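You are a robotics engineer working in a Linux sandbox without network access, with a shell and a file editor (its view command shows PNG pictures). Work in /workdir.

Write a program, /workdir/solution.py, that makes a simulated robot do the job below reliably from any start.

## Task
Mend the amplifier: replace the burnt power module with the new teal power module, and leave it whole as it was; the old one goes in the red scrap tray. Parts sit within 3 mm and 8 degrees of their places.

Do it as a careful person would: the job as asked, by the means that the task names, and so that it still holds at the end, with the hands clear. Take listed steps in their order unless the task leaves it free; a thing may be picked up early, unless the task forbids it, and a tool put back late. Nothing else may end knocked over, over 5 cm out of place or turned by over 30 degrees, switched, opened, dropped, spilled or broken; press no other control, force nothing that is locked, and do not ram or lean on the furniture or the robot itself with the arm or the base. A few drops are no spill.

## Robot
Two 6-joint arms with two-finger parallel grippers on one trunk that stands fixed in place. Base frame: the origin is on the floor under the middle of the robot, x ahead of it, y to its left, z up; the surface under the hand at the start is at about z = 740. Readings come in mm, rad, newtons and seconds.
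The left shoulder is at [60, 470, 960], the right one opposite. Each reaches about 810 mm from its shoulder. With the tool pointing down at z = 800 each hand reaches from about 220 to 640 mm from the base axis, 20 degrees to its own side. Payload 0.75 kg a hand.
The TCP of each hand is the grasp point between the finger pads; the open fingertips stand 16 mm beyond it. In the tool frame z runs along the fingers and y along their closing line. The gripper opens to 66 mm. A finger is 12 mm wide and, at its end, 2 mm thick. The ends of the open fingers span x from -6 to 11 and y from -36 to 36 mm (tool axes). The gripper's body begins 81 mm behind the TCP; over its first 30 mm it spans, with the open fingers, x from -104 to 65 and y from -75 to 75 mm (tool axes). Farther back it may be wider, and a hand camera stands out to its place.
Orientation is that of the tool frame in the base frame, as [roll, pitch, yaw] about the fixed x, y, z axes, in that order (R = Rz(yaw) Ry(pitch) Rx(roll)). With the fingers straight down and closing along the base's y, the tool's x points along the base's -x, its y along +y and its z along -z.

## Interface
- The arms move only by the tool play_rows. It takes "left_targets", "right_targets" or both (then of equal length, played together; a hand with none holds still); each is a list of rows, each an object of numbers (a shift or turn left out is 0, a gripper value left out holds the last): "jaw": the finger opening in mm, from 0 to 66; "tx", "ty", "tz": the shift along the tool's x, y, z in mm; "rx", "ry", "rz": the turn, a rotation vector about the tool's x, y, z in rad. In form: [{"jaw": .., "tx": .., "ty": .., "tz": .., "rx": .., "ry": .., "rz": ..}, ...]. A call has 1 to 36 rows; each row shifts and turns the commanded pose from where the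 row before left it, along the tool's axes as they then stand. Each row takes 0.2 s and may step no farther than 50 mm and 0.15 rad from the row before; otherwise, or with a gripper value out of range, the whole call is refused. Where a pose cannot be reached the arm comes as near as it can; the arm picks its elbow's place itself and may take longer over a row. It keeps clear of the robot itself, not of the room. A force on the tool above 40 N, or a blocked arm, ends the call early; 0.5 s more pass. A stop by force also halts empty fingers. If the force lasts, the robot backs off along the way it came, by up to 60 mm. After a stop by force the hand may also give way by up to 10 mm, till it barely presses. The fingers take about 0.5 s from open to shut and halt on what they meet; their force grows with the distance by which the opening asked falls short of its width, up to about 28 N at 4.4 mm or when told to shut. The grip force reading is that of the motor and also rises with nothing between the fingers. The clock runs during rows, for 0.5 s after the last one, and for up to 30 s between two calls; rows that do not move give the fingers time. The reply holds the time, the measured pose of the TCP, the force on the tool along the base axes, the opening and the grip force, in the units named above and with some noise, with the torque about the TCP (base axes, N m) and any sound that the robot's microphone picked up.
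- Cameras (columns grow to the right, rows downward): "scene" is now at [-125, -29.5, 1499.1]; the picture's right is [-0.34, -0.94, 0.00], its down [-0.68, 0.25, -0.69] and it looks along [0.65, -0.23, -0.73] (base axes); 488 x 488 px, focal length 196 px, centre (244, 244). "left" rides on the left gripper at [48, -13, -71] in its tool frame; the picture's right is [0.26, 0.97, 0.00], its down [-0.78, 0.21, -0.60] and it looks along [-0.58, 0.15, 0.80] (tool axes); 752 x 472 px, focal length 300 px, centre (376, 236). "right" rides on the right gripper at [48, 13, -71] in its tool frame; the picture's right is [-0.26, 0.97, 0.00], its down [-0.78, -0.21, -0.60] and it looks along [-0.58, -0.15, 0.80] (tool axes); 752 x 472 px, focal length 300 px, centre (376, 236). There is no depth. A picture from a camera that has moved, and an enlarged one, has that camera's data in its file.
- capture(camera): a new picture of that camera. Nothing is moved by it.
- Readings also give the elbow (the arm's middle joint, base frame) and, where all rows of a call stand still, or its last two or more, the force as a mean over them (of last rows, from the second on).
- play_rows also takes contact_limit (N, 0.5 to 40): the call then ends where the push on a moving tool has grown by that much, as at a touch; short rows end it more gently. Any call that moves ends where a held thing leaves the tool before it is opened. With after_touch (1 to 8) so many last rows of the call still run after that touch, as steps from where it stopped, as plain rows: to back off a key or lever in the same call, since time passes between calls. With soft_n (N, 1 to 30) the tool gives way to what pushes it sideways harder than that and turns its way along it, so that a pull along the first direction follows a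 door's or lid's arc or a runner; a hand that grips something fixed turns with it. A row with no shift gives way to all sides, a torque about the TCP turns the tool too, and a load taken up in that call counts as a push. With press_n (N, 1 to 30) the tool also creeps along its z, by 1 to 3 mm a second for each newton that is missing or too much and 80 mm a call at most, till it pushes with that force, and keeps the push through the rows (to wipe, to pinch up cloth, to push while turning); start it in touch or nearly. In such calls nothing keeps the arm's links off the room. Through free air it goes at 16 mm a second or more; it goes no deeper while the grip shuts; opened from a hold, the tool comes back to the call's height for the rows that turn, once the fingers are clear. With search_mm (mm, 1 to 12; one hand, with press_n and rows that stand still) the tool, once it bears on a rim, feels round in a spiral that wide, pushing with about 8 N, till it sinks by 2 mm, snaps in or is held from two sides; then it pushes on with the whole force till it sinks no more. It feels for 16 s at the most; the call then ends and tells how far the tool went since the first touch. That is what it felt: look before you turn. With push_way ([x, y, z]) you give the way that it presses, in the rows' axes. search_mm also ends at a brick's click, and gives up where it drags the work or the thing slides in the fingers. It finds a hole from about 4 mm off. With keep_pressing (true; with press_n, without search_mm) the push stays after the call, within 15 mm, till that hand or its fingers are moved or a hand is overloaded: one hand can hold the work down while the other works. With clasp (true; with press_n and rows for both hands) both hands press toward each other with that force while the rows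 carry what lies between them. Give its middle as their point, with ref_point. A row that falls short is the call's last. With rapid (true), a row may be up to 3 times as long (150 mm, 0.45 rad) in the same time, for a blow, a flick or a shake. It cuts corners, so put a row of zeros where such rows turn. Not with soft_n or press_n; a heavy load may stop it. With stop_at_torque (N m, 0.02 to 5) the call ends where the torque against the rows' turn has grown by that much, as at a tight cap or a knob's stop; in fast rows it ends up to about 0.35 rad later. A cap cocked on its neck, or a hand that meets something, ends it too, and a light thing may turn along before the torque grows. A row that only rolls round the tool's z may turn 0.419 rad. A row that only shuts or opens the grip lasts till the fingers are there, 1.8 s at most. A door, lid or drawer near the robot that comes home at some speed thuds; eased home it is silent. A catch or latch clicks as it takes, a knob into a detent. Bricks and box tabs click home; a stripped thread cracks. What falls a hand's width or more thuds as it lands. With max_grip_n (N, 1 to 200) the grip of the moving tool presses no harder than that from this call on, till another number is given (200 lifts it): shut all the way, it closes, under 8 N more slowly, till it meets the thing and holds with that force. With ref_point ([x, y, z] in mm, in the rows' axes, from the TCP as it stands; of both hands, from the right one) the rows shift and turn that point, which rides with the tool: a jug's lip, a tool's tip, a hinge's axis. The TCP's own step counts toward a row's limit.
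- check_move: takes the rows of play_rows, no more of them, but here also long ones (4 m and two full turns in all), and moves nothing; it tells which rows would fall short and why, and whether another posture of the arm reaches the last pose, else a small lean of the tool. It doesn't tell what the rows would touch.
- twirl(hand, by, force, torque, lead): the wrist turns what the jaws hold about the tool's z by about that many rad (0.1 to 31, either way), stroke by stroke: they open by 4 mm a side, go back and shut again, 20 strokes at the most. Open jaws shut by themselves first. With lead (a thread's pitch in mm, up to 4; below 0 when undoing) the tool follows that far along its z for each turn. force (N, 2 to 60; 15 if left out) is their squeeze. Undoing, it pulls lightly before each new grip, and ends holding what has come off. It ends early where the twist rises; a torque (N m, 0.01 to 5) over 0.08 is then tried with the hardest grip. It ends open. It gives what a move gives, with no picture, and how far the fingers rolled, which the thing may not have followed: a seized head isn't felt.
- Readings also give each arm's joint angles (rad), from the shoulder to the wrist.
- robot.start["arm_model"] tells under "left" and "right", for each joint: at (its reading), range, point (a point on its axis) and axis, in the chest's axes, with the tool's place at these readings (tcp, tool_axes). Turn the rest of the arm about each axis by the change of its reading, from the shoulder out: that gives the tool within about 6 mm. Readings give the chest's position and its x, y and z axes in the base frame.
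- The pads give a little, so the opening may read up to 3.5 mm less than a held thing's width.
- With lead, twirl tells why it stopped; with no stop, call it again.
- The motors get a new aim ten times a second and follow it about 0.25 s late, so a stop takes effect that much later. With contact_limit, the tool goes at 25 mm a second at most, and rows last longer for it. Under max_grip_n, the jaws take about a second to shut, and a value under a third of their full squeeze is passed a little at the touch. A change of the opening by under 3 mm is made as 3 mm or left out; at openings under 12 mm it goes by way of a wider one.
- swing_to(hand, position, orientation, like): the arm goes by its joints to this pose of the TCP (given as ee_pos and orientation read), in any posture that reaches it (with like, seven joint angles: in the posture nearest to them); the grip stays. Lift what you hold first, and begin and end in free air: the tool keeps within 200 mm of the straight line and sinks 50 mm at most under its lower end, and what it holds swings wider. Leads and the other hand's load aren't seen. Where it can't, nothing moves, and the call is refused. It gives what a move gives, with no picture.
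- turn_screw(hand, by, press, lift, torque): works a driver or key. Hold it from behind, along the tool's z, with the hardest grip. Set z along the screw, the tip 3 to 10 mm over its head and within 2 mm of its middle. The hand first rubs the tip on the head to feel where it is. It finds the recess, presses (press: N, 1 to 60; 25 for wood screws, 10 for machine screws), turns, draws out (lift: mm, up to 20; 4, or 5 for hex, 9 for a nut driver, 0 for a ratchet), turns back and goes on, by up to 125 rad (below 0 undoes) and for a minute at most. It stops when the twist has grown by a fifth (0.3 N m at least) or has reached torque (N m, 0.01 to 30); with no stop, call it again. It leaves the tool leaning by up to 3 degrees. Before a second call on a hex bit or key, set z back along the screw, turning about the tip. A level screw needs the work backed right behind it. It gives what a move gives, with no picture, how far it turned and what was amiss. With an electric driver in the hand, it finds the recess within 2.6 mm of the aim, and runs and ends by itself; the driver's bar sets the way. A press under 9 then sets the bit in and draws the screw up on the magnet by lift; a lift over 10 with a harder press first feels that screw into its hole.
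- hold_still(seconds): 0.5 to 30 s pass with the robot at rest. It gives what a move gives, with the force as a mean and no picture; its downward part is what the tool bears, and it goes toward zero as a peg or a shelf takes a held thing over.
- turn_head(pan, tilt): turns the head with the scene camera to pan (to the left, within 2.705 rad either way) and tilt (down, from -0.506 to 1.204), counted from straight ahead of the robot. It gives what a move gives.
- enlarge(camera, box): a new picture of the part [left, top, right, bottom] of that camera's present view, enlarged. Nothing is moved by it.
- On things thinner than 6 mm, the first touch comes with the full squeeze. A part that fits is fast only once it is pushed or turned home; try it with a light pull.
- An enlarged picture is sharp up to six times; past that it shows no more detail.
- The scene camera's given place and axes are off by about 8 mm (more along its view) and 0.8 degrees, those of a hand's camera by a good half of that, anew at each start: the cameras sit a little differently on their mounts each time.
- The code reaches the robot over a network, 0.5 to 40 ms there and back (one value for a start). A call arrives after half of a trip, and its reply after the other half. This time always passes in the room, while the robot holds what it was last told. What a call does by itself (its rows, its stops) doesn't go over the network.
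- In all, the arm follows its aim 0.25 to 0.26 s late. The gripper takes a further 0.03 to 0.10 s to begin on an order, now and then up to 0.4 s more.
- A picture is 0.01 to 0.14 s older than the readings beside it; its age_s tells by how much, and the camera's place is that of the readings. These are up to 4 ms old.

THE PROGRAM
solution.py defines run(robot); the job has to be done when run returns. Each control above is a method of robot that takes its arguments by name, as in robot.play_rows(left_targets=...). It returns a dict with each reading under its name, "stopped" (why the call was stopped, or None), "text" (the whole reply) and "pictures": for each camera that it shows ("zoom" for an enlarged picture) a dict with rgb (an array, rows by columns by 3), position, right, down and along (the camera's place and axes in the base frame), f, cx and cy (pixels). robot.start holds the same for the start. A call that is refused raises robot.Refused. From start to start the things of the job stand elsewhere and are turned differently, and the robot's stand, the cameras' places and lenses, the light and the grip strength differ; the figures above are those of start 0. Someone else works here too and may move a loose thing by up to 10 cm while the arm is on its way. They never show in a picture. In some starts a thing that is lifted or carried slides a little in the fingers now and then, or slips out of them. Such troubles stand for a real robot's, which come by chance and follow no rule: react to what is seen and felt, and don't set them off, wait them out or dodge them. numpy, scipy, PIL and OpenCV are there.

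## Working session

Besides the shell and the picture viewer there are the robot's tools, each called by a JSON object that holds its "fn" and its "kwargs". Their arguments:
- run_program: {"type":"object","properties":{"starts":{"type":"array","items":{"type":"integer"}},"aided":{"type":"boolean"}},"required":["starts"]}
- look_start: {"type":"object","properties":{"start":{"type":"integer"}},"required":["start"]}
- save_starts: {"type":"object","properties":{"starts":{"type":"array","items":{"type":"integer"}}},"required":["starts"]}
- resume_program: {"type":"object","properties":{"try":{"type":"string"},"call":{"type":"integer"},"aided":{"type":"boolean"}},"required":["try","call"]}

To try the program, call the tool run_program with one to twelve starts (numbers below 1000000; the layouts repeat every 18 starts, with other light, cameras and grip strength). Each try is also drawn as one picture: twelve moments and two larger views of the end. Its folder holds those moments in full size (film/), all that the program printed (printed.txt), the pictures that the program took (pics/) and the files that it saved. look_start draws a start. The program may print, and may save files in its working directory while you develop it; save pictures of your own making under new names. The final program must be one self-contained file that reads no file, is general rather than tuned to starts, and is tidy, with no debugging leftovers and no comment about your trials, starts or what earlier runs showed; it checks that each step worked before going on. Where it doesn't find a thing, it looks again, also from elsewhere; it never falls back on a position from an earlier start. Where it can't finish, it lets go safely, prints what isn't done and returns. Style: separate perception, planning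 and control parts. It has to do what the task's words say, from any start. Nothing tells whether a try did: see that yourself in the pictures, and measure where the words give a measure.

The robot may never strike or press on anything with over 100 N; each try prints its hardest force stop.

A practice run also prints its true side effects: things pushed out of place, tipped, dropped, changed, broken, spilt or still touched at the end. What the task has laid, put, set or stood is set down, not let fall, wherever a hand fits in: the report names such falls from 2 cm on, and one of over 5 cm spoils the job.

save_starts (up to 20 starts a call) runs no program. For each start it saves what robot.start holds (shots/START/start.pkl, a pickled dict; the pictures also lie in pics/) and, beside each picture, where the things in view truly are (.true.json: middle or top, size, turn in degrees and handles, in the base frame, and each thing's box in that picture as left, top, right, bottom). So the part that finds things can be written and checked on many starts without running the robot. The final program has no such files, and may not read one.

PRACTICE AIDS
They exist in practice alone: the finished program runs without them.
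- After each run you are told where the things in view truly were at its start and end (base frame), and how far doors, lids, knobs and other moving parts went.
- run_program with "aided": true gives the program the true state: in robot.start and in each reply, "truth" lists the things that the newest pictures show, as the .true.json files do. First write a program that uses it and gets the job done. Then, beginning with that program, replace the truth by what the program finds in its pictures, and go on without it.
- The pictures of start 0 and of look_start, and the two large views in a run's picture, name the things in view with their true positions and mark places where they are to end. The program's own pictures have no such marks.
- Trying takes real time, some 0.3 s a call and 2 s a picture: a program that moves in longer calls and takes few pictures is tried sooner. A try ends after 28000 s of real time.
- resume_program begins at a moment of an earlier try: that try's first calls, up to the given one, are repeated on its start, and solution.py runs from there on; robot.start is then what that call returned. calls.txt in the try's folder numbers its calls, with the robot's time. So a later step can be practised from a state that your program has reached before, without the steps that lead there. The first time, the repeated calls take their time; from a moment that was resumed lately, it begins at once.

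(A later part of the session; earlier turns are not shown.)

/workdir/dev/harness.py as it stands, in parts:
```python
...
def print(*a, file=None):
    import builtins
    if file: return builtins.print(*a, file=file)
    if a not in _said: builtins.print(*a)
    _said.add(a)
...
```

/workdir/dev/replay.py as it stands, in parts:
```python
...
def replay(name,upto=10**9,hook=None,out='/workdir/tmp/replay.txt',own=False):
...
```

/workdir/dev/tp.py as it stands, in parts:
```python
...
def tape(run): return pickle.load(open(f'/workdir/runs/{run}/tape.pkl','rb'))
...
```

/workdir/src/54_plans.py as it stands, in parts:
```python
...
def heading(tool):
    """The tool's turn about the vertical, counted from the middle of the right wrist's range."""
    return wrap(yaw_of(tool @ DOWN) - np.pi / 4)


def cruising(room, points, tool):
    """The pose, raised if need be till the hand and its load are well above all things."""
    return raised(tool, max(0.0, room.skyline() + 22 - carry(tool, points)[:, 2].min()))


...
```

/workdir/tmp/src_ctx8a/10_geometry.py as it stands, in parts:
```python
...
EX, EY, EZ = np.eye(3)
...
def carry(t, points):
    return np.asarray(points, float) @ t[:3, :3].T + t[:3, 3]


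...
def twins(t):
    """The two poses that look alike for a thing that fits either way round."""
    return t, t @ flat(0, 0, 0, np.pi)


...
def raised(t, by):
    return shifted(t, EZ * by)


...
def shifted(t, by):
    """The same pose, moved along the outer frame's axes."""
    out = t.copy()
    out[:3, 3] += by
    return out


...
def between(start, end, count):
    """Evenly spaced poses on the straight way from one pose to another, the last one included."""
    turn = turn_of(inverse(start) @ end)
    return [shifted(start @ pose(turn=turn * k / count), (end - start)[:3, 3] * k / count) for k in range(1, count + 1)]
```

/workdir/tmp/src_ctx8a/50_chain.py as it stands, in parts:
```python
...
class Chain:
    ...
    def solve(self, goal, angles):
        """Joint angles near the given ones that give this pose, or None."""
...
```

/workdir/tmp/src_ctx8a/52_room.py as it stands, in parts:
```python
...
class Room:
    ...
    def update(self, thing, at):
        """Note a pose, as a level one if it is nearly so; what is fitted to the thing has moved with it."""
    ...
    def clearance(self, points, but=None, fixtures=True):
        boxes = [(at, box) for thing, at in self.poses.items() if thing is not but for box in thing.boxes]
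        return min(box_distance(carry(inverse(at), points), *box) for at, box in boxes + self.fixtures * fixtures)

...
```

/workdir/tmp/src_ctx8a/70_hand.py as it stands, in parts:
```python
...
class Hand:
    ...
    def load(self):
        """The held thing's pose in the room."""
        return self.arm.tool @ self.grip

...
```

```bash
cd /workdir; cat dev/L.sh dev/S.sh dev/replay.py dev/sub.py dev/x5.py; dev/L.sh 036_start122 128 150
```

```text
#!/bin/bash
# L.sh run from to [grep -v pattern]
awk -v a=$2 -v b=$3 '$1>=a && $1<=b' /workdir/runs/$1/log.txt | grep -v -E "${4:-r glide|jaws|let_go|back_off}" | sed -E 's/ F \[[^]]*\] w [0-9.]+//; s/ +/ /g' | cut -c1-135
#!/bin/bash
# short story of a try: S.sh RUN from [to]
awk -v a=$2 -v b=${3:-9999} '$1>=a && $1<=b' /workdir/runs/$1/log.txt | grep "!!\|DROP\|spot \(new\|burnt\|heat\|lid\)\|close_on\|lower_onto\|set_down\| grip \|push_home\|persist\|Trace\|Error" | sed 's/  */ /g; s/close_on //' | cut -c1-${W:-140}
"""replay a try offline with the present sources: replay(run, upto) -> namespace"""
import glob,sys,io
def replay(name,upto=10**9,hook=None,out='/workdir/tmp/replay.txt',own=False):
    src=open(f'/workdir/runs/{name}/solution.py').read() if own else ''.join(open(f).read()+'\n\n' for f in sorted(glob.glob('/workdir/src/*.py')))+open('/workdir/dev/harness.py').read()
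    import types; m=types.ModuleType('sol'); sys.modules['sol']=m; g=m.__dict__; exec(compile(src,'sol','exec'),g)
    g['Dbg'].hook=hook
    class Stop:
        Refused=type('Refused',(Exception,),{})
        def __bool__(s): return False
        def __getattr__(s,n): raise SystemExit('stop')
    try: g['run'](Stop(),f'/workdir/runs/{name}',upto,out)
    except SystemExit as e: print('replay:',e)
    return m
import glob
def sub(f,a,b):
    f=glob.glob(f'/workdir/src/{f}*')[0] if f[0].isdigit() else f
    s=open(f).read(); assert s.count(a)==1,(f,s.count(a),a); open(f,'w').write(s.replace(a,b))
def cut(f,a,b,new):
    f=glob.glob(f'/workdir/src/{f}*')[0] if f[0].isdigit() else f
    s=open(f).read(); i=s.index(a); j=s.index(b,i+1) if b else len(s); open(f,'w').write(s[:i]+new+s[j:])
# dev only: let the heat sink fall near its seat, and take pictures of how it lies
_park = Job.park
_COUNT = [0]
def _drop_park(self):
    hand = self.right
    if hand.held is not SINK or _COUNT[0] >= 1 or not hand.grasp.fits_case:
        return _park(self)
    _COUNT[0] += 1
    rng = np.random.default_rng([int(abs(self.robot.start["left_ee_pos"][0] * 10)), _COUNT[0]])
    at = SINK.seated(self.room.poses[CASE], rng.uniform(45, 65))
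    if rng.random() < 0.45:
        at = shifted(at, np.array([rng.uniform(-0.4, 0.4), -1, 0]) * rng.uniform(15, 100))
        at[2, 3] = max(at[2, 3], 826)
    at = at @ pose(rng.normal(size=3) * (5, 3, 0), rng.normal(size=3) * 0.07)
    tool = min((t @ inverse(hand.grip) for t in twins(at)), key=lambda t: abs(heading(t)))
    hand.travel(tool)
    hand.arm.jaws(hand.grasp.width + 6); hand.arm.jaws(hand.grasp.width + 6); hand.arm.glide(raised(hand.arm.tool, 25)); hand.arm.jaws(0)
    log("DROP", _p(hand.load))
    raise Trouble("dropped")
Job.park = _drop_park
_init = Job.__init__
def _short(self, robot):
    _init(self, robot); self.steps = self.steps[:3] + [("refit the heat sink", lambda: self.fit(SINK))]
Job.__init__ = _short
 129 r settle [569.6 -494.5 776.5 y89.3 t44.6] miss 0.0 -0.0 -2.0 0.1 0.1 0.2 True
 130 lift T[569.6 -494.6 776.4 y89.3 t44.7]
 132 grip 1.8 0.2 -0.2 0.4 0.3 1.4 load [568.3 -517.4 840.8 y89.8 t90.0] true(567 -522 841 y89 t90)
 132 park
 135 grip 1.0 0.2 0.2 0.0 0.3 0.5 load [459.8 -431.4 765.1 y90.0 t0.5] true(459 -443 773 y89 t0)
 135 lower_onto [460.0 -430.0 740.0 y90.0 t0.0]
 137 r settle [459.7 -445.6 780.9 y89.3 t45.3] miss 0.3 0.1 1.2 -0.0 -0.1 0.1 True
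 139 r lean -2 [460.9 -444.9 763.7 y90.1 t45.3] miss -0.8 -0.6 -1.6 -0.0 0.3 -0.5 pop
 140 r lean -5 [461.0 -445.0 763.6 y90.1 t45.3] miss -0.9 -0.5 -1.5 -0.0 0.3 -0.5 pop
 141 r lean -8 [461.1 -444.9 763.5 y90.1 t45.3] miss -1.0 -0.6 -1.4 -0.0 0.3 -0.5 pop
 144 fit heat sink
 144 gauge_case heat sink
 144 observe amplifier
 144 !! observe Trouble('there is no free way for the hand')
 144 recover
 144 end_brace
 147 fit heat sink
 147 gauge_case heat sink
 147 observe amplifier
 147 !! observe Trouble('there is no free way for the hand')
 147 recover
 147 end_brace
 150 fit heat sink
 150 gauge_case heat sink
 150 observe amplifier
 150 !! observe Trouble('there is no free way for the hand')
 150 recover
 150 end_brace
```

```bash
cd /workdir; cat > dev/t61.py <<'EOF'
import sys, numpy as np
from replay import replay
m=replay('036_start122',146,own=True)
g=m.__dict__; job=g['Dbg'].job; hand=job.right; room=job.room; chain=hand.chain
np.set_printoptions(precision=2,suppress=True,linewidth=200)
here=hand.arm.tool; print(g['_t'](here), hand.arm.angles, hand.arm.opening); print(chain.at, chain.range.T)
for t,at in room.poses.items(): print(t.name,g['_p'](at))
goal=next(g['plan_viewpoints'](room,chain,hand.points,room.poses[g['CASE']],54))
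print(g['_t'](goal))
pts=hand.points
globals().update({k:g[k] for k in 'raised cruising shifted EX twins between heading carry'.split()})
import itertools
for extra,inward in ((0,0),(30,0),(0,50),(60,100)):
    first, last = (raised(cruising(room, pts, end), extra) for end in (here, goal))
    lane = max(first[0, 3], last[0, 3]) - inward
    enter, leave = (shifted(end, EX * min(0, lane - end[0, 3])) for end in (first, last))
    middle = min(twins(between(enter, leave, 2)[0]), key=lambda twin: abs(2 * heading(twin) - heading(first) - heading(last)))
    stops = [here, first, enter, middle, leave, last, goal]
    steps = [first] + [step for start, end in zip(stops[1:5], stops[2:6]) for step in between(start, end, 5)]
    print(extra,inward,np.array([room.clearance(carry(s,pts)) for s in steps]).round())
    print([int(chain.solve(s,chain.at) is not None) for s in steps])
print(chain.solve(here,chain.at), chain.solve(here,hand.arm.angles))
EOF
PYTHONPATH=$PYTHONPATH:dev:. python3 dev/t61.py
```

```text
take off the heat sink: dropped
refit the heat sink: there is no free way for the hand
replay: stop
[462.2 -469.5 842.8 y91.0 t45.2] [-0.34  0.54  1.79  0.71  1.25 -2.39] 60.5
[ 0.51 -0.09  1.86 -0.00  1.39  0.51] [[-3.05 -1.82  0.03 -3.05 -1.83 -3.05]
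 [ 3.05  1.22  3.11  3.05  2.20  3.05]]
the amplifier [395.4 -19.0 800.3 y1.1 t0.0]
the burnt module [396.0 -47.0 772.9 y1.1 t0.0]
the scrap tray [459.3 -281.5 766.0 y-0.1 t0.0]
the new module [282.4 -144.8 760.3 y-85.6 t0.0]
the carrier [323.7 -227.0 752.0 y-0.2 t0.0]
the lid [320.1 -460.3 749.4 y0.2 t0.0]
the heat sink [461.0 -429.3 741.7 y90.5 t0.3]
[395.4 -73.0 875.3 y90.0 t0.0]
0 0 [-13.00 -13.00 -13.00 -13.00 -13.00 -13.00  37.00  73.00  68.00  71.00  75.00  78.00  85.00  66.00  55.00  62.00  62.00  62.00  62.00  62.00  62.00]
[1, 1, 1, 1, 1, 1, 1, 1, 1, 1, 1, 1, 1, 1, 1, 1, 1, 1, 1, 1, 1]
30 0 [-13.00 -13.00 -13.00 -13.00 -13.00 -13.00  37.00  88.00  98.00 101.00 105.00 108.00 112.00  92.00  85.00  91.00  91.00  91.00  91.00  91.00  91.00]
[1, 1, 1, 1, 1, 1, 1, 1, 1, 1, 1, 1, 1, 1, 1, 1, 1, 1, 1, 1, 1]
0 50 [-13.00 -13.00 -13.00 -13.00 -13.00 -13.00  37.00  73.00  69.00  74.00  77.00  78.00  85.00  66.00  55.00  62.00  62.00  62.00  62.00  62.00  62.00]
[1, 1, 1, 1, 1, 1, 1, 1, 1, 1, 1, 1, 1, 1, 1, 1, 1, 1, 1, 1, 1]
60 100 [-13.00 -13.00 -13.00 -13.00 -13.00 -13.00  37.00  88.00 129.00 132.00 135.00 139.00 134.00 119.00 115.00 118.00 118.00 118.00 119.00 120.00 120.00]
[1, 1, 1, 1, 1, 1, 1, 1, 1, 1, 1, 1, 1, 1, 1, 1, 1, 1, 1, 1, 1]
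[-0.34  0.54  1.78  0.78  1.26 -2.35] [-0.34  0.54  1.78  0.78  1.26 -2.35]
```

```bash
cd /workdir; grep -n '!!' runs/036_start127/log.txt | head -20; grep -n -B12 -A6 'found no way' runs/036_start127/log.txt | cut -c1-170 | head -40; grep -B8 -A8 "out of the arm" runs/036_start123/log.txt | cut -c1-170
```

```text
95:  74    !! park Trouble('dropped')
194: 159    !! observe Trouble('the heat sink is not found')
198: 161   !! recover Refused('it found no way there; nothing moved')
288: 238    !! observe Trouble('the heat sink is not found')
390: 327    !! observe Trouble('the heat sink is not found')
410: 339     !! confirm Trouble('the heat sink is no longer seen where it was')
499: 416    !! observe Trouble('the heat sink is not found')
595: 499    !! observe Trouble('the heat sink is not found')
610: 508    !! plan_grasp Trouble('the fingers cannot get at the heat sink')
611: 508    !! pick Trouble('the heat sink is hemmed in')
634: 525    !! plan_grasp Trouble('the fingers cannot get at the heat sink')
635: 525    !! pick Trouble('the heat sink is hemmed in')
724: 599     !! confirm Trouble('the heat sink is no longer seen where it was')
820: 682    !! observe Trouble('the heat sink is not found')
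186- 153    spot heat sink AGREED None 1
187- 154    r glide [250.7 -509.4 843.0 y89.9 t0.9] miss -2.8 1.1 -4.4 0.1 0.9 0.1 F [10  0 -4] w 65.8
188- 155    spot heat sink None (0.47, 246) 26 true(396 -186 750 y-88 t180)
189- 156    r glide [238.1 -505.4 841.7 y65.6 t0.8] miss -10.7 5.5 -3.1 0.4 0.7 -20.6 F [10 -3 -3] w 65.8
190- 157    spot heat sink None (0.41, 283) 26 true(396 -186 750 y-88 t180)
191- 158    r glide [237.7 -503.2 841.7 y75.0 t0.9] miss -18.8 23.9 -3.1 0.8 0.5 -75.0 F [ 5 -3 -4] w 65.8
192- 159    spot heat sink None (0.7, 138) 26 true(396 -186 750 y-88 t180)
193- 159    spot heat sink AGREED None 0
194- 159    !! observe Trouble('the heat sink is not found')
195- 159  recover
196- 159   end_brace
197- 160   r glide [254.6 -490.3 847.9 y149.7 t1.8] miss -16.8 -12.9 -6.1 0.4 1.0 -74.7 F [-10   0   0] w 65.8
198: 161   !! recover Refused('it found no way there; nothing moved')
199- 161  recover
200- 161   end_brace
201- 162   r glide [255.2 -484.9 848.2 y165.5 t1.7] miss -0.7 -5.3 -0.4 0.4 0.1 -15.8 F [-2 -1 -5] w 65.8
202- 164   r jaws [246.6 -492.1 850.1 y148.1 t2.2] miss  F [ 9  0 -2] w 65.8
203- 164  set_aside heat sink
204- 164   observe heat sink
  63    r glide [453.5 -50.4 870.1 y94.7 t6.5] miss 0.2 0.5 4.0 0.2 -0.2 -0.3 F [-2 -2 -7] w 45.9
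  64    r jaws [454.0 -49.2 874.6 y94.6 t6.3] miss  F [15 18 -2] w 0.0
  64    DROP [454.9 -53.6 853.7 y4.5 t6.3]
  64    !! park Trouble('dropped')
  64  recover
  64   end_brace
  64   back_off
  65    r jaws [454.5 -49.1 878.8 y94.5 t6.1] miss  F [ 5  6 -3] w 54.1
  65    !! glide Trouble("a pose is out of the arm's reach")
  65  recover
  65   end_brace
  66   r glide [454.4 -49.1 879.1 y94.5 t6.1] miss 0.1 -0.0 -0.3 0.0 -0.0 -0.0 F [-8 -9  0] w 54.1
  68   r jaws [454.5 -48.6 879.8 y94.5 t6.0] miss  F [-18 -20  -4] w 66.0
  68  set_aside heat sink
  68   observe heat sink
  69    r glide [433.5 -72.0 840.7 y45.2 t0.3] miss 0.9 -2.1 -2.1 -0.2 0.2 -0.2 F [16 17 -1] w 66.0
  70    spot heat sink None (0.69, 257) 18 true(458 -57 787 y5 t11)
```

```bash
cd /workdir; dev/S.sh 036_start125 30 | head -70; dev/S.sh 036_start127 30 | head -60
```

```text
 32 grip -0.0 0.5 0.9 0.1 0.5 0.3 load [441.8 -15.3 837.4 y1.8 t0.8] true(453 -30 846 y0 t1)
 35 grip -0.1 0.4 1.0 0.1 0.6 0.3 load [445.8 -410.8 776.9 y-0.0 t0.9] true(445 -424 785 y-2 t1)
 35 lower_onto [440.0 -410.0 748.4 y0.0 t0.0]
 47 spot lid [438.4 -410.9 748.3 y-0.3 t0.5] (0.98, 373) 1 true(439 -423 756 y-2 t0)
 47 persist take off the heat sink
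 50 spot heat sink [445.1 -43.4 772.7 y1.6 t0.2] (0.99, 239) 1 true(456 -58 782 y0 t0)
 50 heat sink grasp[0.0 2.8 21.5 y90.0 t0.0] w40 o54 True
 53 spot heat sink [445.2 -43.2 772.4 y1.6 t0.3] (0.97, 254) 1 true(456 -58 782 y0 t0)
 56 spot heat sink [445.1 -43.0 772.3 y1.6 t0.3] (0.95, 241) 1 true(456 -58 782 y0 t0)
 60 grip 0.0 -0.1 2.1 -0.2 0.2 -0.3 load [443.4 -43.9 820.2 y1.8 t0.4] true(454 -58 830 y0 t0)
 65 DROP [439.0 -135.7 863.0 y9.1 t3.1]
 65 !! park Trouble('dropped')
 72 spot heat sink [440.6 -129.5 775.7 y1.6 t6.7] (0.74, 208) 14 true(449 -150 793 y-1 t29)
 74 spot heat sink [457.6 -117.8 763.5 y-63.5 t62.4] (0.82, 160) 16 true(449 -150 793 y-1 t29)
 76 spot heat sink [497.7 -130.7 737.0 y95.2 t33.2] (0.75, 188) 14 true(449 -150 793 y-1 t29)
 76 spot heat sink AGREED None 5
 80 spot heat sink [442.9 -128.0 776.4 y-0.8 t14.5] (0.71, 260) 14 true(449 -150 793 y-1 t29)
 82 spot heat sink [470.0 -24.7 759.5 y12.9 t53.1] (0.82, 65) 12 true(449 -150 793 y-1 t29)
 84 spot heat sink [475.7 -50.7 757.8 y8.2 t46.4] (0.77, 108) 14 true(449 -150 793 y-1 t29)
 84 spot heat sink AGREED None 5
 86 spot heat sink None (0.65, 319) 16 true(449 -150 793 y-1 t29)
 88 spot heat sink [407.3 -55.5 738.4 y1.8 t2.2] (0.72, 89) 8 true(449 -150 793 y-1 t29)
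 90 spot heat sink [481.1 -148.3 767.5 y64.6 t33.4] (0.78, 143) 14 true(449 -150 793 y-1 t29)
 90 spot heat sink AGREED None 2
 92 spot heat sink None (0.63, 328) 12 true(449 -150 793 y-1 t29)
 94 spot heat sink None (0.59, 257) 14 true(449 -150 793 y-1 t29)
 96 spot heat sink None (0.62, 218) 8 true(449 -150 793 y-1 t29)
 96 spot heat sink AGREED None 0
 100 spot heat sink [442.3 -94.6 797.0 y2.6 t44.9] (0.74, 216) 12 true(449 -150 793 y-1 t29)
 102 spot heat sink [416.8 -44.0 763.4 y1.7 t32.7] (0.77, 57) 12 true(449 -150 793 y-1 t29)
 104 spot heat sink [476.5 -137.5 742.3 y93.0 t33.7] (0.71, 237) 16 true(449 -150 793 y-1 t29)
 104 spot heat sink AGREED None 4
 106 spot heat sink [488.3 -61.8 778.9 y1.7 t71.4] (0.81, 83) 14 true(449 -150 793 y-1 t29)
 108 spot heat sink [467.8 -119.1 738.2 y-96.0 t37.2] (0.75, 182) 14 true(449 -150 793 y-1 t29)
 110 spot heat sink None (0.93, 55) 14 true(449 -150 793 y-1 t29)
 110 spot heat sink AGREED None 5
 112 spot heat sink [440.9 -128.4 769.3 y1.6 t3.7] (0.72, 223) 14 true(449 -150 793 y-1 t29)
 114 spot heat sink [464.7 -40.6 770.9 y24.6 t55.3] (0.77, 203) 14 true(449 -150 793 y-1 t29)
 116 spot heat sink None (0.69, 220) 16 true(449 -150 793 y-1 t29)
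 116 spot heat sink AGREED None 3
 120 spot heat sink None (0.67, 269) 18 true(449 -150 793 y-1 t29)
 122 spot heat sink None (0.71, 34) 14 true(449 -150 793 y-1 t29)
 124 spot heat sink None (0.68, 364) 16 true(449 -150 793 y-1 t29)
 124 spot heat sink AGREED None 0
 126 spot heat sink [440.6 -129.3 769.2 y1.9 t3.5] (0.77, 89) 14 true(449 -150 793 y-1 t29)
 126 heat sink grasp[0.0 2.8 21.5 y90.0 t0.0] w40 o54 True
 129 spot heat sink None (0.49, 246) 1 true(449 -150 793 y-1 t29)
 129 !! confirm Trouble('the heat sink is no longer seen where it was')
 134 spot heat sink [458.7 -123.5 758.3 y-71.3 t64.0] (0.73, 182) 16 true(449 -150 793 y-1 t29)
 136 spot heat sink [450.7 -59.5 776.0 y2.4 t15.6] (0.79, 90) 16 true(449 -150 793 y-1 t29)
 138 spot heat sink None (0.69, 50) 14 true(449 -150 793 y-1 t29)
 138 spot heat sink AGREED None 2
 142 spot heat sink [497.6 -29.8 748.2 y-20.5 t66.7] (0.97, 43) 12 true(449 -150 793 y-1 t29)
 144 spot heat sink None (0.62, 115) 14 true(449 -150 793 y-1 t29)
 146 spot heat sink None (0.68, 218) 14 true(449 -150 793 y-1 t29)
 146 spot heat sink AGREED None 1
 148 spot heat sink None (0.6, 243) 12 true(449 -150 793 y-1 t29)
 150 spot heat sink None (0.63, 228) 6 true(449 -150 793 y-1 t29)
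 152 spot heat sink None (0.68, 264) 12 true(449 -150 793 y-1 t29)
 152 spot heat sink AGREED None 0
 154 spot heat sink None (0.69, 90) 12 true(449 -150 793 y-1 t29)
 156 spot heat sink [475.4 -153.8 764.0 y62.9 t37.4] (0.76, 198) 14 true(449 -150 793 y-1 t29)
 158 spot heat sink None (0.6, 118) 10 true(449 -150 793 y-1 t29)
 158 spot heat sink AGREED None 1
 162 spot heat sink [415.0 -54.6 771.3 y-0.8 t82.0] (0.79, 105) 10 true(449 -150 793 y-1 t29)
 164 spot heat sink [479.6 -36.9 765.7 y11.5 t88.0] (0.74, 77) 20 true(449 -150 793 y-1 t29)
 166 spot heat sink [417.6 -135.3 769.9 y-79.2 t33.4] (0.81, 104) 16 true(449 -150 793 y-1 t29)
 166 spot heat sink AGREED None 5
 168 spot heat sink [474.2 -20.5 752.1 y9.4 t54.2] (0.74, 180) 14 true(449 -150 793 y-1 t29)
 170 spot heat sink [484.0 -122.6 748.2 y99.5 t36.9] (0.96, 50) 16 true(449 -150 793 y-1 t29)
 34 grip 0.3 0.1 -0.8 0.6 -0.8 -0.2 load [465.1 -29.8 839.3 y0.4 t0.0] true(454 -30 848 y0 t0)
 37 grip 0.2 0.1 -0.8 0.5 -0.7 -0.1 load [383.0 -470.1 776.5 y0.2 t0.3] true(371 -470 784 y0 t1)
 37 lower_onto [380.0 -470.0 748.4 y0.0 t0.0]
 48 spot lid [379.8 -470.7 749.5 y0.1 t0.2] (0.97, 359) 1 true(368 -470 756 y0 t0)
 48 persist take off the heat sink
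 51 spot heat sink [465.9 -58.7 772.7 y-0.1 t0.3] (0.94, 235) 1 true(455 -58 782 y0 t0)
 51 heat sink grasp[0.0 2.8 21.5 y90.0 t0.0] w40 o54 True
 54 spot heat sink [466.0 -58.6 772.4 y0.0 t0.2] (0.96, 255) 1 true(455 -58 782 y0 t0)
 64 spot heat sink [466.0 -58.5 772.1 y0.0 t0.5] (0.95, 285) 1 true(455 -58 782 y0 t0)
 69 grip 0.0 -0.1 1.2 0.0 -0.2 0.2 load [464.8 -59.9 818.0 y0.5 t0.9] true(454 -60 828 y0 t1)
 74 DROP [468.4 -146.8 865.0 y-2.8 t5.3]
 74 !! park Trouble('dropped')
 81 spot heat sink None (0.69, 218) 22 true(396 -186 750 y-88 t180)
 83 spot heat sink [495.0 -64.6 755.6 y-2.9 t53.9] (0.78, 219) 10 true(396 -186 750 y-88 t180)
 85 spot heat sink [497.9 -70.2 760.8 y4.6 t27.5] (0.76, 83) 24 true(396 -186 750 y-88 t180)
 85 spot heat sink AGREED None 2
 89 spot heat sink None (0.67, 204) 18 true(396 -186 750 y-88 t180)
 91 spot heat sink None (0.72, 23) 22 true(396 -186 750 y-88 t180)
 93 spot heat sink None (0.57, 258) 22 true(396 -186 750 y-88 t180)
 93 spot heat sink AGREED None 0
 95 spot heat sink None (0.68, 199) 16 true(396 -186 750 y-88 t180)
 97 spot heat sink T[436.3 -71.3 776.2 y-20.5 t88.6] (0.72, 96) 22 true(396 -186 750 y-88 t180)
 99 spot heat sink None (0.58, 259) 22 true(396 -186 750 y-88 t180)
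 99 spot heat sink AGREED None 1
 101 spot heat sink None (0.61, 255) 22 true(396 -186 750 y-88 t180)
 103 spot heat sink [490.2 -57.9 753.8 y-2.2 t42.4] (0.74, 165) 22 true(396 -186 750 y-88 t180)
 105 spot heat sink None (0.89, 74) 24 true(396 -186 750 y-88 t180)
 105 spot heat sink AGREED None 1
 109 spot heat sink [488.4 -46.8 745.4 y11.8 t88.0] (0.75, 128) 22 true(396 -186 750 y-88 t180)
 111 spot heat sink [485.9 -64.8 758.1 y-5.5 t43.3] (0.75, 176) 22 true(396 -186 750 y-88 t180)
 113 spot heat sink None (0.6, 305) 24 true(396 -186 750 y-88 t180)
 113 spot heat sink AGREED None 3
 115 spot heat sink None (0.63, 201) 22 true(396 -186 750 y-88 t180)
 117 spot heat sink None (0.68, 215) 22 true(396 -186 750 y-88 t180)
 119 spot heat sink None (0.61, 302) 24 true(396 -186 750 y-88 t180)
 119 spot heat sink AGREED None 0
 121 spot heat sink [483.5 -48.8 749.5 y19.8 t40.0] (1.0, 13) 26 true(396 -186 750 y-88 t180)
 123 spot heat sink [438.6 -59.4 764.1 y9.0 t35.6] (0.84, 66) 26 true(396 -186 750 y-88 t180)
 125 spot heat sink [438.0 -58.3 763.3 y0.8 t35.1] (1.0, 24) 26 true(396 -186 750 y-88 t180)
 125 spot heat sink AGREED None 3
 127 spot heat sink AGREED None 0
 129 spot heat sink [407.7 -221.5 788.0 y-12.4 t66.7] (0.86, 219) 20 true(396 -186 750 y-88 t180)
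 131 spot heat sink None (0.64, 100) 22 true(396 -186 750 y-88 t180)
 133 spot heat sink None (0.62, 309) 22 true(396 -186 750 y-88 t180)
 133 spot heat sink AGREED None 2
 135 spot heat sink None (0.64, 204) 20 true(396 -186 750 y-88 t180)
 137 spot heat sink None (0.7, 89) 22 true(396 -186 750 y-88 t180)
 139 spot heat sink None (0.61, 309) 22 true(396 -186 750 y-88 t180)
 139 spot heat sink AGREED None 0
 143 spot heat sink [489.6 -51.4 751.2 y8.1 t74.6] (0.75, 141) 20 true(396 -186 750 y-88 t180)
 145 spot heat sink [493.0 -55.1 750.4 y-2.1 t42.0] (0.8, 133) 22 true(396 -186 750 y-88 t180)
 147 spot heat sink None (0.6, 293) 22 true(396 -186 750 y-88 t180)
 147 spot heat sink AGREED None 2
 149 spot heat sink T[435.0 -65.9 779.9 y-5.3 t81.7] (0.74, 231) 22 true(396 -186 750 y-88 t180)
 151 spot heat sink None (0.97, 18) 24 true(396 -186 750 y-88 t180)
 153 spot heat sink None (0.57, 150) 12 true(396 -186 750 y-88 t180)
 153 spot heat sink AGREED None 1
 155 spot heat sink None (0.47, 246) 26 true(396 -186 750 y-88 t180)
 157 spot heat sink None (0.41, 283) 26 true(396 -186 750 y-88 t180)
 159 spot heat sink None (0.7, 138) 26 true(396 -186 750 y-88 t180)
```

```bash
cd /workdir; python3 - <<'EOF'
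import pickle,glob,collections,re
t=pickle.load(open('runs/036_start127/tape.pkl','rb'))
for n in (154,156,158,160,162,163):
    print(n,t[n][0],t[n][2].get('stopped'),[k for k in t[n][2]] if n==156 else '');print(t[n][2].get('text','')[:900] if n in(156,) else t[n][2].get('text','')[:300]); print()
EOF
```

```text
154 play_rows None 
time: 418.8
left_ee_pos: [278.5, 301.0, 1004.0]
left_orientation: [-3.133, 0.014, 3.141]
left_contact_force: [1.0, -0.2, -1.2]
left_wrist_torque: [0.0, 0.02, -0.02]
left_gripper_width: 66.0
left_grasp_force: 0.2
left_joint angles: [0.658, -0.264, 0.0, 2.04, 0.0, 1.349, 0.658]
left_elbow: [43.9, 482.

156 play_rows None ['stopped', 'text', 'time', 'left_ee_pos', 'left_orientation', 'left_contact_force', 'left_wrist_torque', 'left_gripper_width', 'left_grasp_force', 'left_joint angles', 'left_elbow', 'right_ee_pos', 'right_orientation', 'right_contact_force', 'right_wrist_torque', 'right_gripper_width', 'right_grasp_force', 'right_joint angles', 'right_elbow', 'right hand out of reach, approached as far as the arm can', "right joints allow a turn about the tool's z of", 'chest position', 'chest axes', 'head pan, tilt', 'truth', 'pictures']
time: 428.2
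left_ee_pos: [278.5, 301.0, 1004.0]
left_orientation: [-3.133, 0.014, 3.141]
left_contact_force: [0.2, 0.8, -0.5]
left_wrist_torque: [-0.01, -0.02, 0.0]
left_gripper_width: 66.0
left_grasp_force: 0.0
left_joint angles: [0.658, -0.264, 0.0, 2.04, 0.0, 1.349, 0.658]
left_elbow: [43.9, 482.9, 1264.9]
right_ee_pos: [226.6, -502.2, 840.2]
right_orientation: [3.107, -0.004, -1.958]
right_contact_force: [10.2, -3.3, -2.9]
right_wrist_torque: [0.02, 0.28, 0.08]
right_gripper_width: 65.8
right_grasp_force: 0.1
right_joint angles: [-0.194, -0.265, 0.0, 2.686, 0.003, 0.756, -1.381]
right_elbow: [39.1, -466.0, 1264.8]
right hand out of reach, approached as far as the arm can: row 5 (row 5: the arm would meet the robot's body; short by 2.0 mm and 0.07 rad)
right joints allow a turn about the tool's z of: [4.363, -0.524]
chest position: [-0.0, 0.1, 960.1]
chest axes: [[1.0, 0.0, 0.0], [0.0

158 play_rows None 
time: 436.9
left_ee_pos: [278.5, 301.0, 1004.0]
left_orientation: [-3.133, 0.014, 3.141]
left_contact_force: [-0.9, -0.5, 0.9]
left_wrist_torque: [-0.03, 0.0, -0.01]
left_gripper_width: 66.0
left_grasp_force: 0.1
left_joint angles: [0.658, -0.264, 0.0, 2.04, 0.0, 1.349, 0.658]
left_elbow: [43.9, 482

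160 play_rows None 
time: 447.2
left_ee_pos: [278.5, 301.0, 1004.0]
left_orientation: [-3.133, 0.014, 3.141]
left_contact_force: [0.6, -0.3, 0.5]
left_wrist_torque: [-0.01, -0.01, -0.02]
left_gripper_width: 66.0
left_grasp_force: 0.1
left_joint angles: [0.658, -0.264, 0.0, 2.04, 0.0, 1.349, 0.658]
left_elbow: [43.9, 48

162 play_rows None 
time: 448.3
left_ee_pos: [278.5, 301.0, 1004.0]
left_orientation: [-3.133, 0.014, 3.141]
left_contact_force: [-0.5, -0.4, 0.2]
left_wrist_torque: [0.01, 0.01, -0.01]
left_gripper_width: 66.0
left_grasp_force: 0.1
left_joint angles: [0.658, -0.264, 0.0, 2.04, 0.0, 1.349, 0.658]
left_elbow: [43.9, 482

163 swing_to None 
time: 449.2
left_ee_pos: [278.5, 301.0, 1004.0]
left_orientation: [-3.133, 0.014, 3.141]
left_contact_force: [0.4, 0.6, -0.3]
left_wrist_torque: [0.01, 0.02, -0.03]
left_gripper_width: 66.0
left_grasp_force: 0.0
left_joint angles: [0.658, -0.264, 0.0, 2.04, 0.0, 1.349, 0.658]
left_elbow: [43.9, 482.
```

```bash
cd /workdir; python3 - <<'EOF'
import pickle,glob,collections,re
keys=collections.Counter(); ex=collections.defaultdict(list)
for d in sorted(glob.glob('runs/03[0-6]_*')):
    try: t=pickle.load(open(d+'/tape.pkl','rb'))
    except Exception: continue
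    for n,(name,kw,r) in enumerate(t):
        for k in r:
            if k.startswith(('left_','right_')) : continue
            keys[k]+=1
            if 'reach' in k or k=='refused' or (k=='stopped' and r[k]): ex[k].append((d[5:],n,str(r[k])[:150]))
print(keys)
for k,v in ex.items():
    print(k,len(v))
    for e in v[:25]: print('  ',e)
EOF
```

```text
Counter({'stopped': 15234, 'text': 15234, 'truth': 15234, 'pictures': 15234, 'time': 11210, 'chest position': 11210, 'chest axes': 11210, 'head pan, tilt': 11210, "right joints allow a turn about the tool's z of": 9866, 'taken': 2794, "left joints allow a turn about the tool's z of": 888, 'stops so far': 583, 'heard': 248, '1.29 times; it has an f, cx and cy of its own': 75, 'arm_model': 59, '1.30 times; it has an f, cx and cy of its own': 59, '1.64 times; it has an f, cx and cy of its own': 30, '1.27 times; it has an f, cx and cy of its own': 26, '1.31 times; it has an f, cx and cy of its own': 24, '1.28 times; it has an f, cx and cy of its own': 22, '1.59 times; it has an f, cx and cy of its own': 21, '1.55 times; it has an f, cx and cy of its own': 20, '1.58 times; it has an f, cx and cy of its own': 19, '1.98 times; it has an f, cx and cy of its own': 18, '1.54 times; it has an f, cx and cy of its own': 18, '1.63 times; it has an f, cx and cy of its own': 18, '1.61 times; it has an f, cx and cy of its own': 18, '2.04 times; it has an f, cx and cy of its own': 17, '2.02 times; it has an f, cx and cy of its own': 17, '1.67 times; it has an f, cx and cy of its own': 17, '1.52 times; it has an f, cx and cy of its own': 16, '1.66 times; it has an f, cx and cy of its own': 16, '1.99 times; it has an f, cx and cy of its own': 16, '1.33 times; it has an f, cx and cy of its own': 16, '2.40 times; it has an f, cx and cy of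 its own': 16, '1.32 times; it has an f, cx and cy of its own': 15, '1.62 times; it has an f, cx and cy of its own': 14, '1.47 times; it has an f, cx and cy of its own': 14, '1.26 times; it has an f, cx and cy of its own': 14, '2.00 times; it has an f, cx and cy of its own': 13, '1.57 times; it has an f, cx and cy of its own': 13, '1.72 times; it has an f, cx and cy of its own': 13, '2.42 times; it has an f, cx and cy of its own': 13, '1.56 times; it has an f, cx and cy of its own': 12, '2.05 times; it has an f, cx and cy of its own': 12, '2.01 times; it has an f, cx and cy of its own': 12, '2.36 times; it has an f, cx and cy of its own': 12, '2.03 times; it has an f, cx and cy of its own': 12, '1.95 times; it has an f, cx and cy of its own': 11, '1.69 times; it has an f, cx and cy of its own': 11, '2.58 times; it has an f, cx and cy of its own': 10, '1.48 times; it has an f, cx and cy of its own': 10, '1.38 times; it has an f, cx and cy of its own': 10, '2.09 times; it has an f, cx and cy of its own': 10, '1.77 times; it has an f, cx and cy of its own': 10, '1.34 times; it has an f, cx and cy of its own': 10, '1.36 times; it has an f, cx and cy of its own': 10, '1.92 times; it has an f, cx and cy of its own': 10, '1.97 times; it has an f, cx and cy of its own': 9, '2.07 times; it has an f, cx and cy of its own': 9, '1.60 times; it has an f, cx and cy of its own': 9, '2.35 times; it has an f, cx and cy of its own': 9, '1.68 times; it has an f, cx and cy of its own': 9, '2.14 times; it has an f, cx and cy of its own': 9, '1.37 times; it has an f, cx and cy of its own': 9, '1.65 times; it has an f, cx and cy of its own': 9, '2.18 times; it has an f, cx and cy of its own': 8, '1.91 times; it has an f, cx and cy of its own': 8, '1.71 times; it has an f, cx and cy of its own':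 8, '1.46 times; it has an f, cx and cy of its own': 8, '1.73 times; it has an f, cx and cy of its own': 8, '2.57 times; it has an f, cx and cy of its own': 8, '1.94 times; it has an f, cx and cy of its own': 7, '1.51 times; it has an f, cx and cy of its own': 7, '3.15 times; it has an f, cx and cy of its own': 7, '3.17 times; it has an f, cx and cy of its own': 7, '2.06 times; it has an f, cx and cy of its own': 7, '2.11 times; it has an f, cx and cy of its own': 7, '1.74 times; it has an f, cx and cy of its own': 7, '2.45 times; it has an f, cx and cy of its own': 7, '2.29 times; it has an f, cx and cy of its own': 7, '2.30 times; it has an f, cx and cy of its own': 7, '1.93 times; it has an f, cx and cy of its own': 7, '1.96 times; it has an f, cx and cy of its own': 6, '3.11 times; it has an f, cx and cy of its own': 6, '2.13 times; it has an f, cx and cy of its own': 6, '1.87 times; it has an f, cx and cy of its own': 6, '2.54 times; it has an f, cx and cy of its own': 6, '2.19 times; it has an f, cx and cy of its own': 6, '2.17 times; it has an f, cx and cy of its own': 6, '1.35 times; it has an f, cx and cy of its own': 6, '3.06 times; it has an f, cx and cy of its own': 5, '1.43 times; it has an f, cx and cy of its own': 5, '1.50 times; it has an f, cx and cy of its own': 5, '1.53 times; it has an f, cx and cy of its own': 5, 'stopped in row 6 (right hand)': 5, '3.13 times; it has an f, cx and cy of its own': 5, '3.08 times; it has an f, cx and cy of its own': 5, '1.70 times; it has an f, cx and cy of its own': 5, '1.84 times; it has an f, cx and cy of its own': 5, '2.16 times; it has an f, cx and cy of its own': 5, '2.12 times; it has an f, cx and cy of its own': 5, '2.24 times; it has an f, cx and cy of its own': 4, '1.90 times; it has an f, cx and cy of its own':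 4, '1.44 times; it has an f, cx and cy of its own': 4, '1.25 times; it has an f, cx and cy of its own': 4, '1.40 times; it has an f, cx and cy of its own': 4, '2.52 times; it has an f, cx and cy of its own': 4, '1.88 times; it has an f, cx and cy of its own': 4, '1.83 times; it has an f, cx and cy of its own': 4, '1.79 times; it has an f, cx and cy of its own': 4, '1.80 times; it has an f, cx and cy of its own': 4, '2.43 times; it has an f, cx and cy of its own': 4, '2.26 times; it has an f, cx and cy of its own': 4, 'right hand out of reach, approached as far as the arm can': 4, '1.89 times; it has an f, cx and cy of its own': 3, '1.49 times; it has an f, cx and cy of its own': 3, '2.21 times; it has an f, cx and cy of its own': 3, '3.23 times; it has an f, cx and cy of its own': 3, '3.21 times; it has an f, cx and cy of its own': 3, '2.37 times; it has an f, cx and cy of its own': 3, '3.09 times; it has an f, cx and cy of its own': 3, '2.10 times; it has an f, cx and cy of its own': 3, '1.39 times; it has an f, cx and cy of its own': 3, '2.44 times; it has an f, cx and cy of its own': 3, '2.08 times; it has an f, cx and cy of its own': 3, '1.85 times; it has an f, cx and cy of its own': 3, '1.45 times; it has an f, cx and cy of its own': 3, 'stopped in row 2 (right hand)': 3, '2.73 times; it has an f, cx and cy of its own': 3, '2.67 times; it has an f, cx and cy of its own': 3, '2.15 times; it has an f, cx and cy of its own': 3, '2.23 times; it has an f, cx and cy of its own': 2, '2.98 times; it has an f, cx and cy of its own': 2, '2.60 times; it has an f, cx and cy of its own': 2, '2.71 times; it has an f, cx and cy of its own': 2, 'stopped in row 10 (right hand)': 2, 'stopped in row 8 (right hand)': 2, '1.76 times; it has an f, cx and cy of its own': 2, '3.31 times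; it has an f, cx and cy of its own': 2, '2.93 times; it has an f, cx and cy of its own': 2, '2.55 times; it has an f, cx and cy of its own': 2, '3.19 times; it has an f, cx and cy of its own': 2, '3.03 times; it has an f, cx and cy of its own': 2, '2.97 times; it has an f, cx and cy of its own': 2, '3.20 times; it has an f, cx and cy of its own': 2, '3.26 times; it has an f, cx and cy of its own': 2, '1.82 times; it has an f, cx and cy of its own': 2, '2.64 times; it has an f, cx and cy of its own': 2, '2.41 times; it has an f, cx and cy of its own': 2, '1.75 times; it has an f, cx and cy of its own': 2, 'stopped in row 7 (right hand)': 2, '1.81 times; it has an f, cx and cy of its own': 2, '2.34 times; it has an f, cx and cy of its own': 2, '2.53 times; it has an f, cx and cy of its own': 2, '2.22 times; it has an f, cx and cy of its own': 1, '2.68 times; it has an f, cx and cy of its own': 1, '3.07 times; it has an f, cx and cy of its own': 1, '3.32 times; it has an f, cx and cy of its own': 1, '3.05 times; it has an f, cx and cy of its own': 1, '3.28 times; it has an f, cx and cy of its own': 1, '1.42 times; it has an f, cx and cy of its own': 1, '1.86 times; it has an f, cx and cy of its own': 1, '3.02 times; it has an f, cx and cy of its own': 1, '2.99 times; it has an f, cx and cy of its own': 1, '2.39 times; it has an f, cx and cy of its own': 1, '2.47 times; it has an f, cx and cy of its own': 1, '2.31 times; it has an f, cx and cy of its own': 1, '3.04 times; it has an f, cx and cy of its own': 1, 'stopped in row 1 (right hand)': 1, '2.74 times; it has an f, cx and cy of its own': 1, '2.70 times; it has an f, cx and cy of its own': 1, '1.78 times; it has an f, cx and cy of its own': 1, '2.38 times; it has an f, cx and cy of its own': 1, '2.76 times; it has an f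, cx and cy of its own': 1, '2.84 times; it has an f, cx and cy of its own': 1, '3.35 times; it has an f, cx and cy of its own': 1, '2.85 times; it has an f, cx and cy of its own': 1, '2.33 times; it has an f, cx and cy of its own': 1, '2.20 times; it has an f, cx and cy of its own': 1, '2.32 times; it has an f, cx and cy of its own': 1, '2.28 times; it has an f, cx and cy of its own': 1, '2.48 times; it has an f, cx and cy of its own': 1, '2.49 times; it has an f, cx and cy of its own': 1, '2.65 times; it has an f, cx and cy of its own': 1, 'stopped in row 5 (right hand)': 1, 'refused': 1, 'stopped (right hand)': 1})
stopped 17
   ('030_start83', 202, 'stopped in row 6 (right hand): the held thing left the tool; the commanded pose is now the measured one')
   ('030_start86', 202, 'stopped in row 10 (right hand): the held thing left the tool; the commanded pose is now the measured one')
   ('030_start86', 273, 'stopped in row 8 (right hand): the held thing left the tool; the commanded pose is now the measured one')
   ('031_start83', 202, 'stopped in row 6 (right hand): the held thing left the tool; the commanded pose is now the measured one')
   ('032_start100', 36, 'stopped in row 6 (right hand): the held thing left the tool; the commanded pose is now the measured one')
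   ('032_start99', 122, 'stopped in row 2 (right hand): the held thing left the tool; the commanded pose is now the measured one')
   ('032_start99', 123, 'stopped in row 1 (right hand): the held thing left the tool; the commanded pose is now the measured one')
   ('033_start105', 172, 'stopped in row 10 (right hand): the held thing left the tool; the commanded pose is now the measured one')
   ('034_start111', 64, 'stopped in row 7 (right hand): the held thing left the tool; the commanded pose is now the measured one')
   ('034_start111', 112, 'stopped in row 2 (right hand): the force on the tool passed its limit at 40 N (the readings are from after the stop); the commanded pose is now the me')
   ('034_start111', 450, 'stopped in row 2 (right hand): the force on the tool passed its limit at 44 N (the readings are from after the stop); the commanded pose is now the me')
   ('034_start114', 68, 'stopped in row 7 (right hand): the held thing left the tool; the commanded pose is now the measured one')
   ('035_start119', 39, 'stopped in row 6 (right hand): the held thing left the tool; the commanded pose is now the measured one')
   ('036_start119', 131, 'stopped in row 6 (right hand): the held thing left the tool; the commanded pose is now the measured one')
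   ('036_start124', 121, 'stopped in row 5 (right hand): the held thing left the tool; the commanded pose is now the measured one')
   ('036_start124', 139, 'stopped in row 8 (right hand): the held thing left the tool; the commanded pose is now the measured one')
   ('036_start127', 329, "stopped (right hand): the arm was blocked (hand on the robot's body); the commanded pose is now the measured one")
right hand out of reach, approached as far as the arm can 4
   ('036_start127', 156, "row 5 (row 5: the arm would meet the robot's body; short by 2.0 mm and 0.07 rad)")
   ('036_start127', 158, "row 3 (row 3: the arm would meet the robot's body; short by 1.0 mm and 0.052 rad)")
   ('036_start127', 162, 'row 3 (row 3: joint 6 at its end (1 is at the shoulder); short by 1.0 mm and 0.14 rad)')
   ('036_start127', 413, "row 27 (row 27: the arm would meet the robot's body; short by 1.0 mm and 0.07 rad)")
refused 1
   ('036_start127', 161, 'it found no way there; nothing moved')
```

```bash
cd /workdir; awk '$1>=320 && $1<=331' runs/036_start127/log.txt | cut -c1-150; awk '$1>=409 && $1<=418' runs/036_start127/log.txt | cut -c1-150; cat dev/t53.py | head -30; grep -rn "platform\|robot's body" dev/*.py | head
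```

```text
 320    r glide [374.3 -136.8 841.0 y-45.0 t0.3] miss -0.5 -1.9 -2.4 -0.3 0.1 0.0 F [ 1  1 -5] w 65.8
 321    spot heat sink None (0.61, 72) 24 true(396 -186 750 y-88 t180)
 321    spot heat sink AGREED None 2
 322    r glide [222.9 -473.0 847.9 y0.1 t1.1] miss -4.4 1.6 -9.3 0.2 1.1 -0.1 F [10  0 -4] w 65.8
 323    spot heat sink None (0.4, 187) 26 true(396 -186 750 y-88 t180)
 324    r glide [264.6 -491.9 840.6 y134.6 t0.3] miss 3.3 -0.0 -2.0 0.3 0.1 0.4 F [-6  0  2] w 65.8
 325    spot heat sink None (0.45, 325) 26 true(396 -186 750 y-88 t180)
 326    r glide [230.3 -450.5 841.9 y-42.9 t0.3] miss -3.3 -0.4 -3.3 -0.2 0.2 -2.1 F [ 5 -1 -3] w 65.8
 327    spot heat sink None (0.49, 274) 26 true(396 -186 750 y-88 t180)
 327    spot heat sink AGREED None 0
 327    !! observe Trouble('the heat sink is not found')
 327  recover
 327   end_brace
 328   r glide [229.1 -450.5 841.8 y-42.8 t0.2] miss 1.2 -0.0 0.1 0.1 -0.2 -0.1 F [ 7  1 -8] w 65.5
 330   r jaws [229.9 -450.1 841.5 y-42.7 t0.4] miss  F [ 0 -1 -2] w 65.7
 330  set_aside heat sink
 330   observe heat sink
 331    r glide [430.4 -143.3 823.9 y-0.1 t0.7] miss 9.0 -3.4 14.7 0.2 -0.7 0.1 F [-11 -10   1] w 65.8
 409    r glide [374.9 -289.5 900.9 y89.7 t0.4] miss 2.2 -0.3 1.5 -0.0 -0.4 0.3 F [-2  0 -7] w 65.8
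 410    spot heat sink [492.1 -60.4 760.7 y6.5 t54.8] (0.73, 181) 22 true(396 -186 750 y-88 t180)
 410    spot heat sink AGREED None 2
 411    r glide [269.8 -488.8 845.6 y134.7 t1.0] miss -2.5 -1.5 -7.0 0.2 1.0 0.3 F [11  0 -2] w 65.8
 412    spot heat sink None (0.5, 225) 26 true(396 -186 750 y-88 t180)
 413    r glide [228.7 -450.9 841.6 y-35.0 t0.7] miss -2.4 1.6 -3.0 0.0 0.7 -10.0 F [12 -1 -4] w 65.8
 414    spot heat sink None (0.5, 206) 26 true(396 -186 750 y-88 t180)
 415    r glide [254.4 -495.2 871.6 y97.8 t0.6] miss -7.6 -3.6 -1.6 -0.0 0.6 -7.8 F [-9  2 -2] w 65.8
 416    spot heat sink [471.8 -85.4 790.6 y3.8 t18.9] (0.99, 226) 26 true(396 -186 750 y-88 t180)
 416    spot heat sink AGREED None 3
 416    !! observe Trouble('the heat sink is not found')
 416  recover
 416   end_brace
 417   r glide [257.1 -494.1 873.1 y103.6 t0.9] miss -2.7 -1.0 -1.5 -0.0 0.3 -5.9 F [-7  2  0] w 65.8
import sys,time,numpy as np
from replay import replay
for a in sys.argv[1:]:
    run,n,name=a.split(':')
    m=replay(run,int(n),own=True); job=m.Dbg.job; room=job.room; chain=job.right.chain; th=getattr(m,name)
    print(run,n,'in case',m._p(m.inverse(room.poses[m.CASE])@room.poses[th]))
    at=room.poses[th]; res=[]
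    for c,g in m.grasps_of(th):
        if m.tilt_of(at@g.tool@m.DOWN)>.9: continue
        per={}
        for back in (0,35):
            tool=at@g.tool@m.pose((0,0,-back)); pts=m.carry(tool,m.hand_points(g.opening))
            for t,a_ in room.poses.items():
                if t is not th:
                    for i,b in enumerate(t.boxes): per[t.name[4:9],i,back]=m.box_distance(m.carry(m.inverse(a_),pts),*b)
            for i,(a_,b) in enumerate(room.fixtures): per['fix',i,back]=m.box_distance(m.carry(m.inverse(a_),pts),*b)
        k=min(per,key=per.get); res.append((round(float(per[k]),1),k,m._t(g.tool),g.opening,round(float(chain.ease(at@g.tool)))))
    for r in sorted(res,reverse=True)[:4]: print('   ',r)
```

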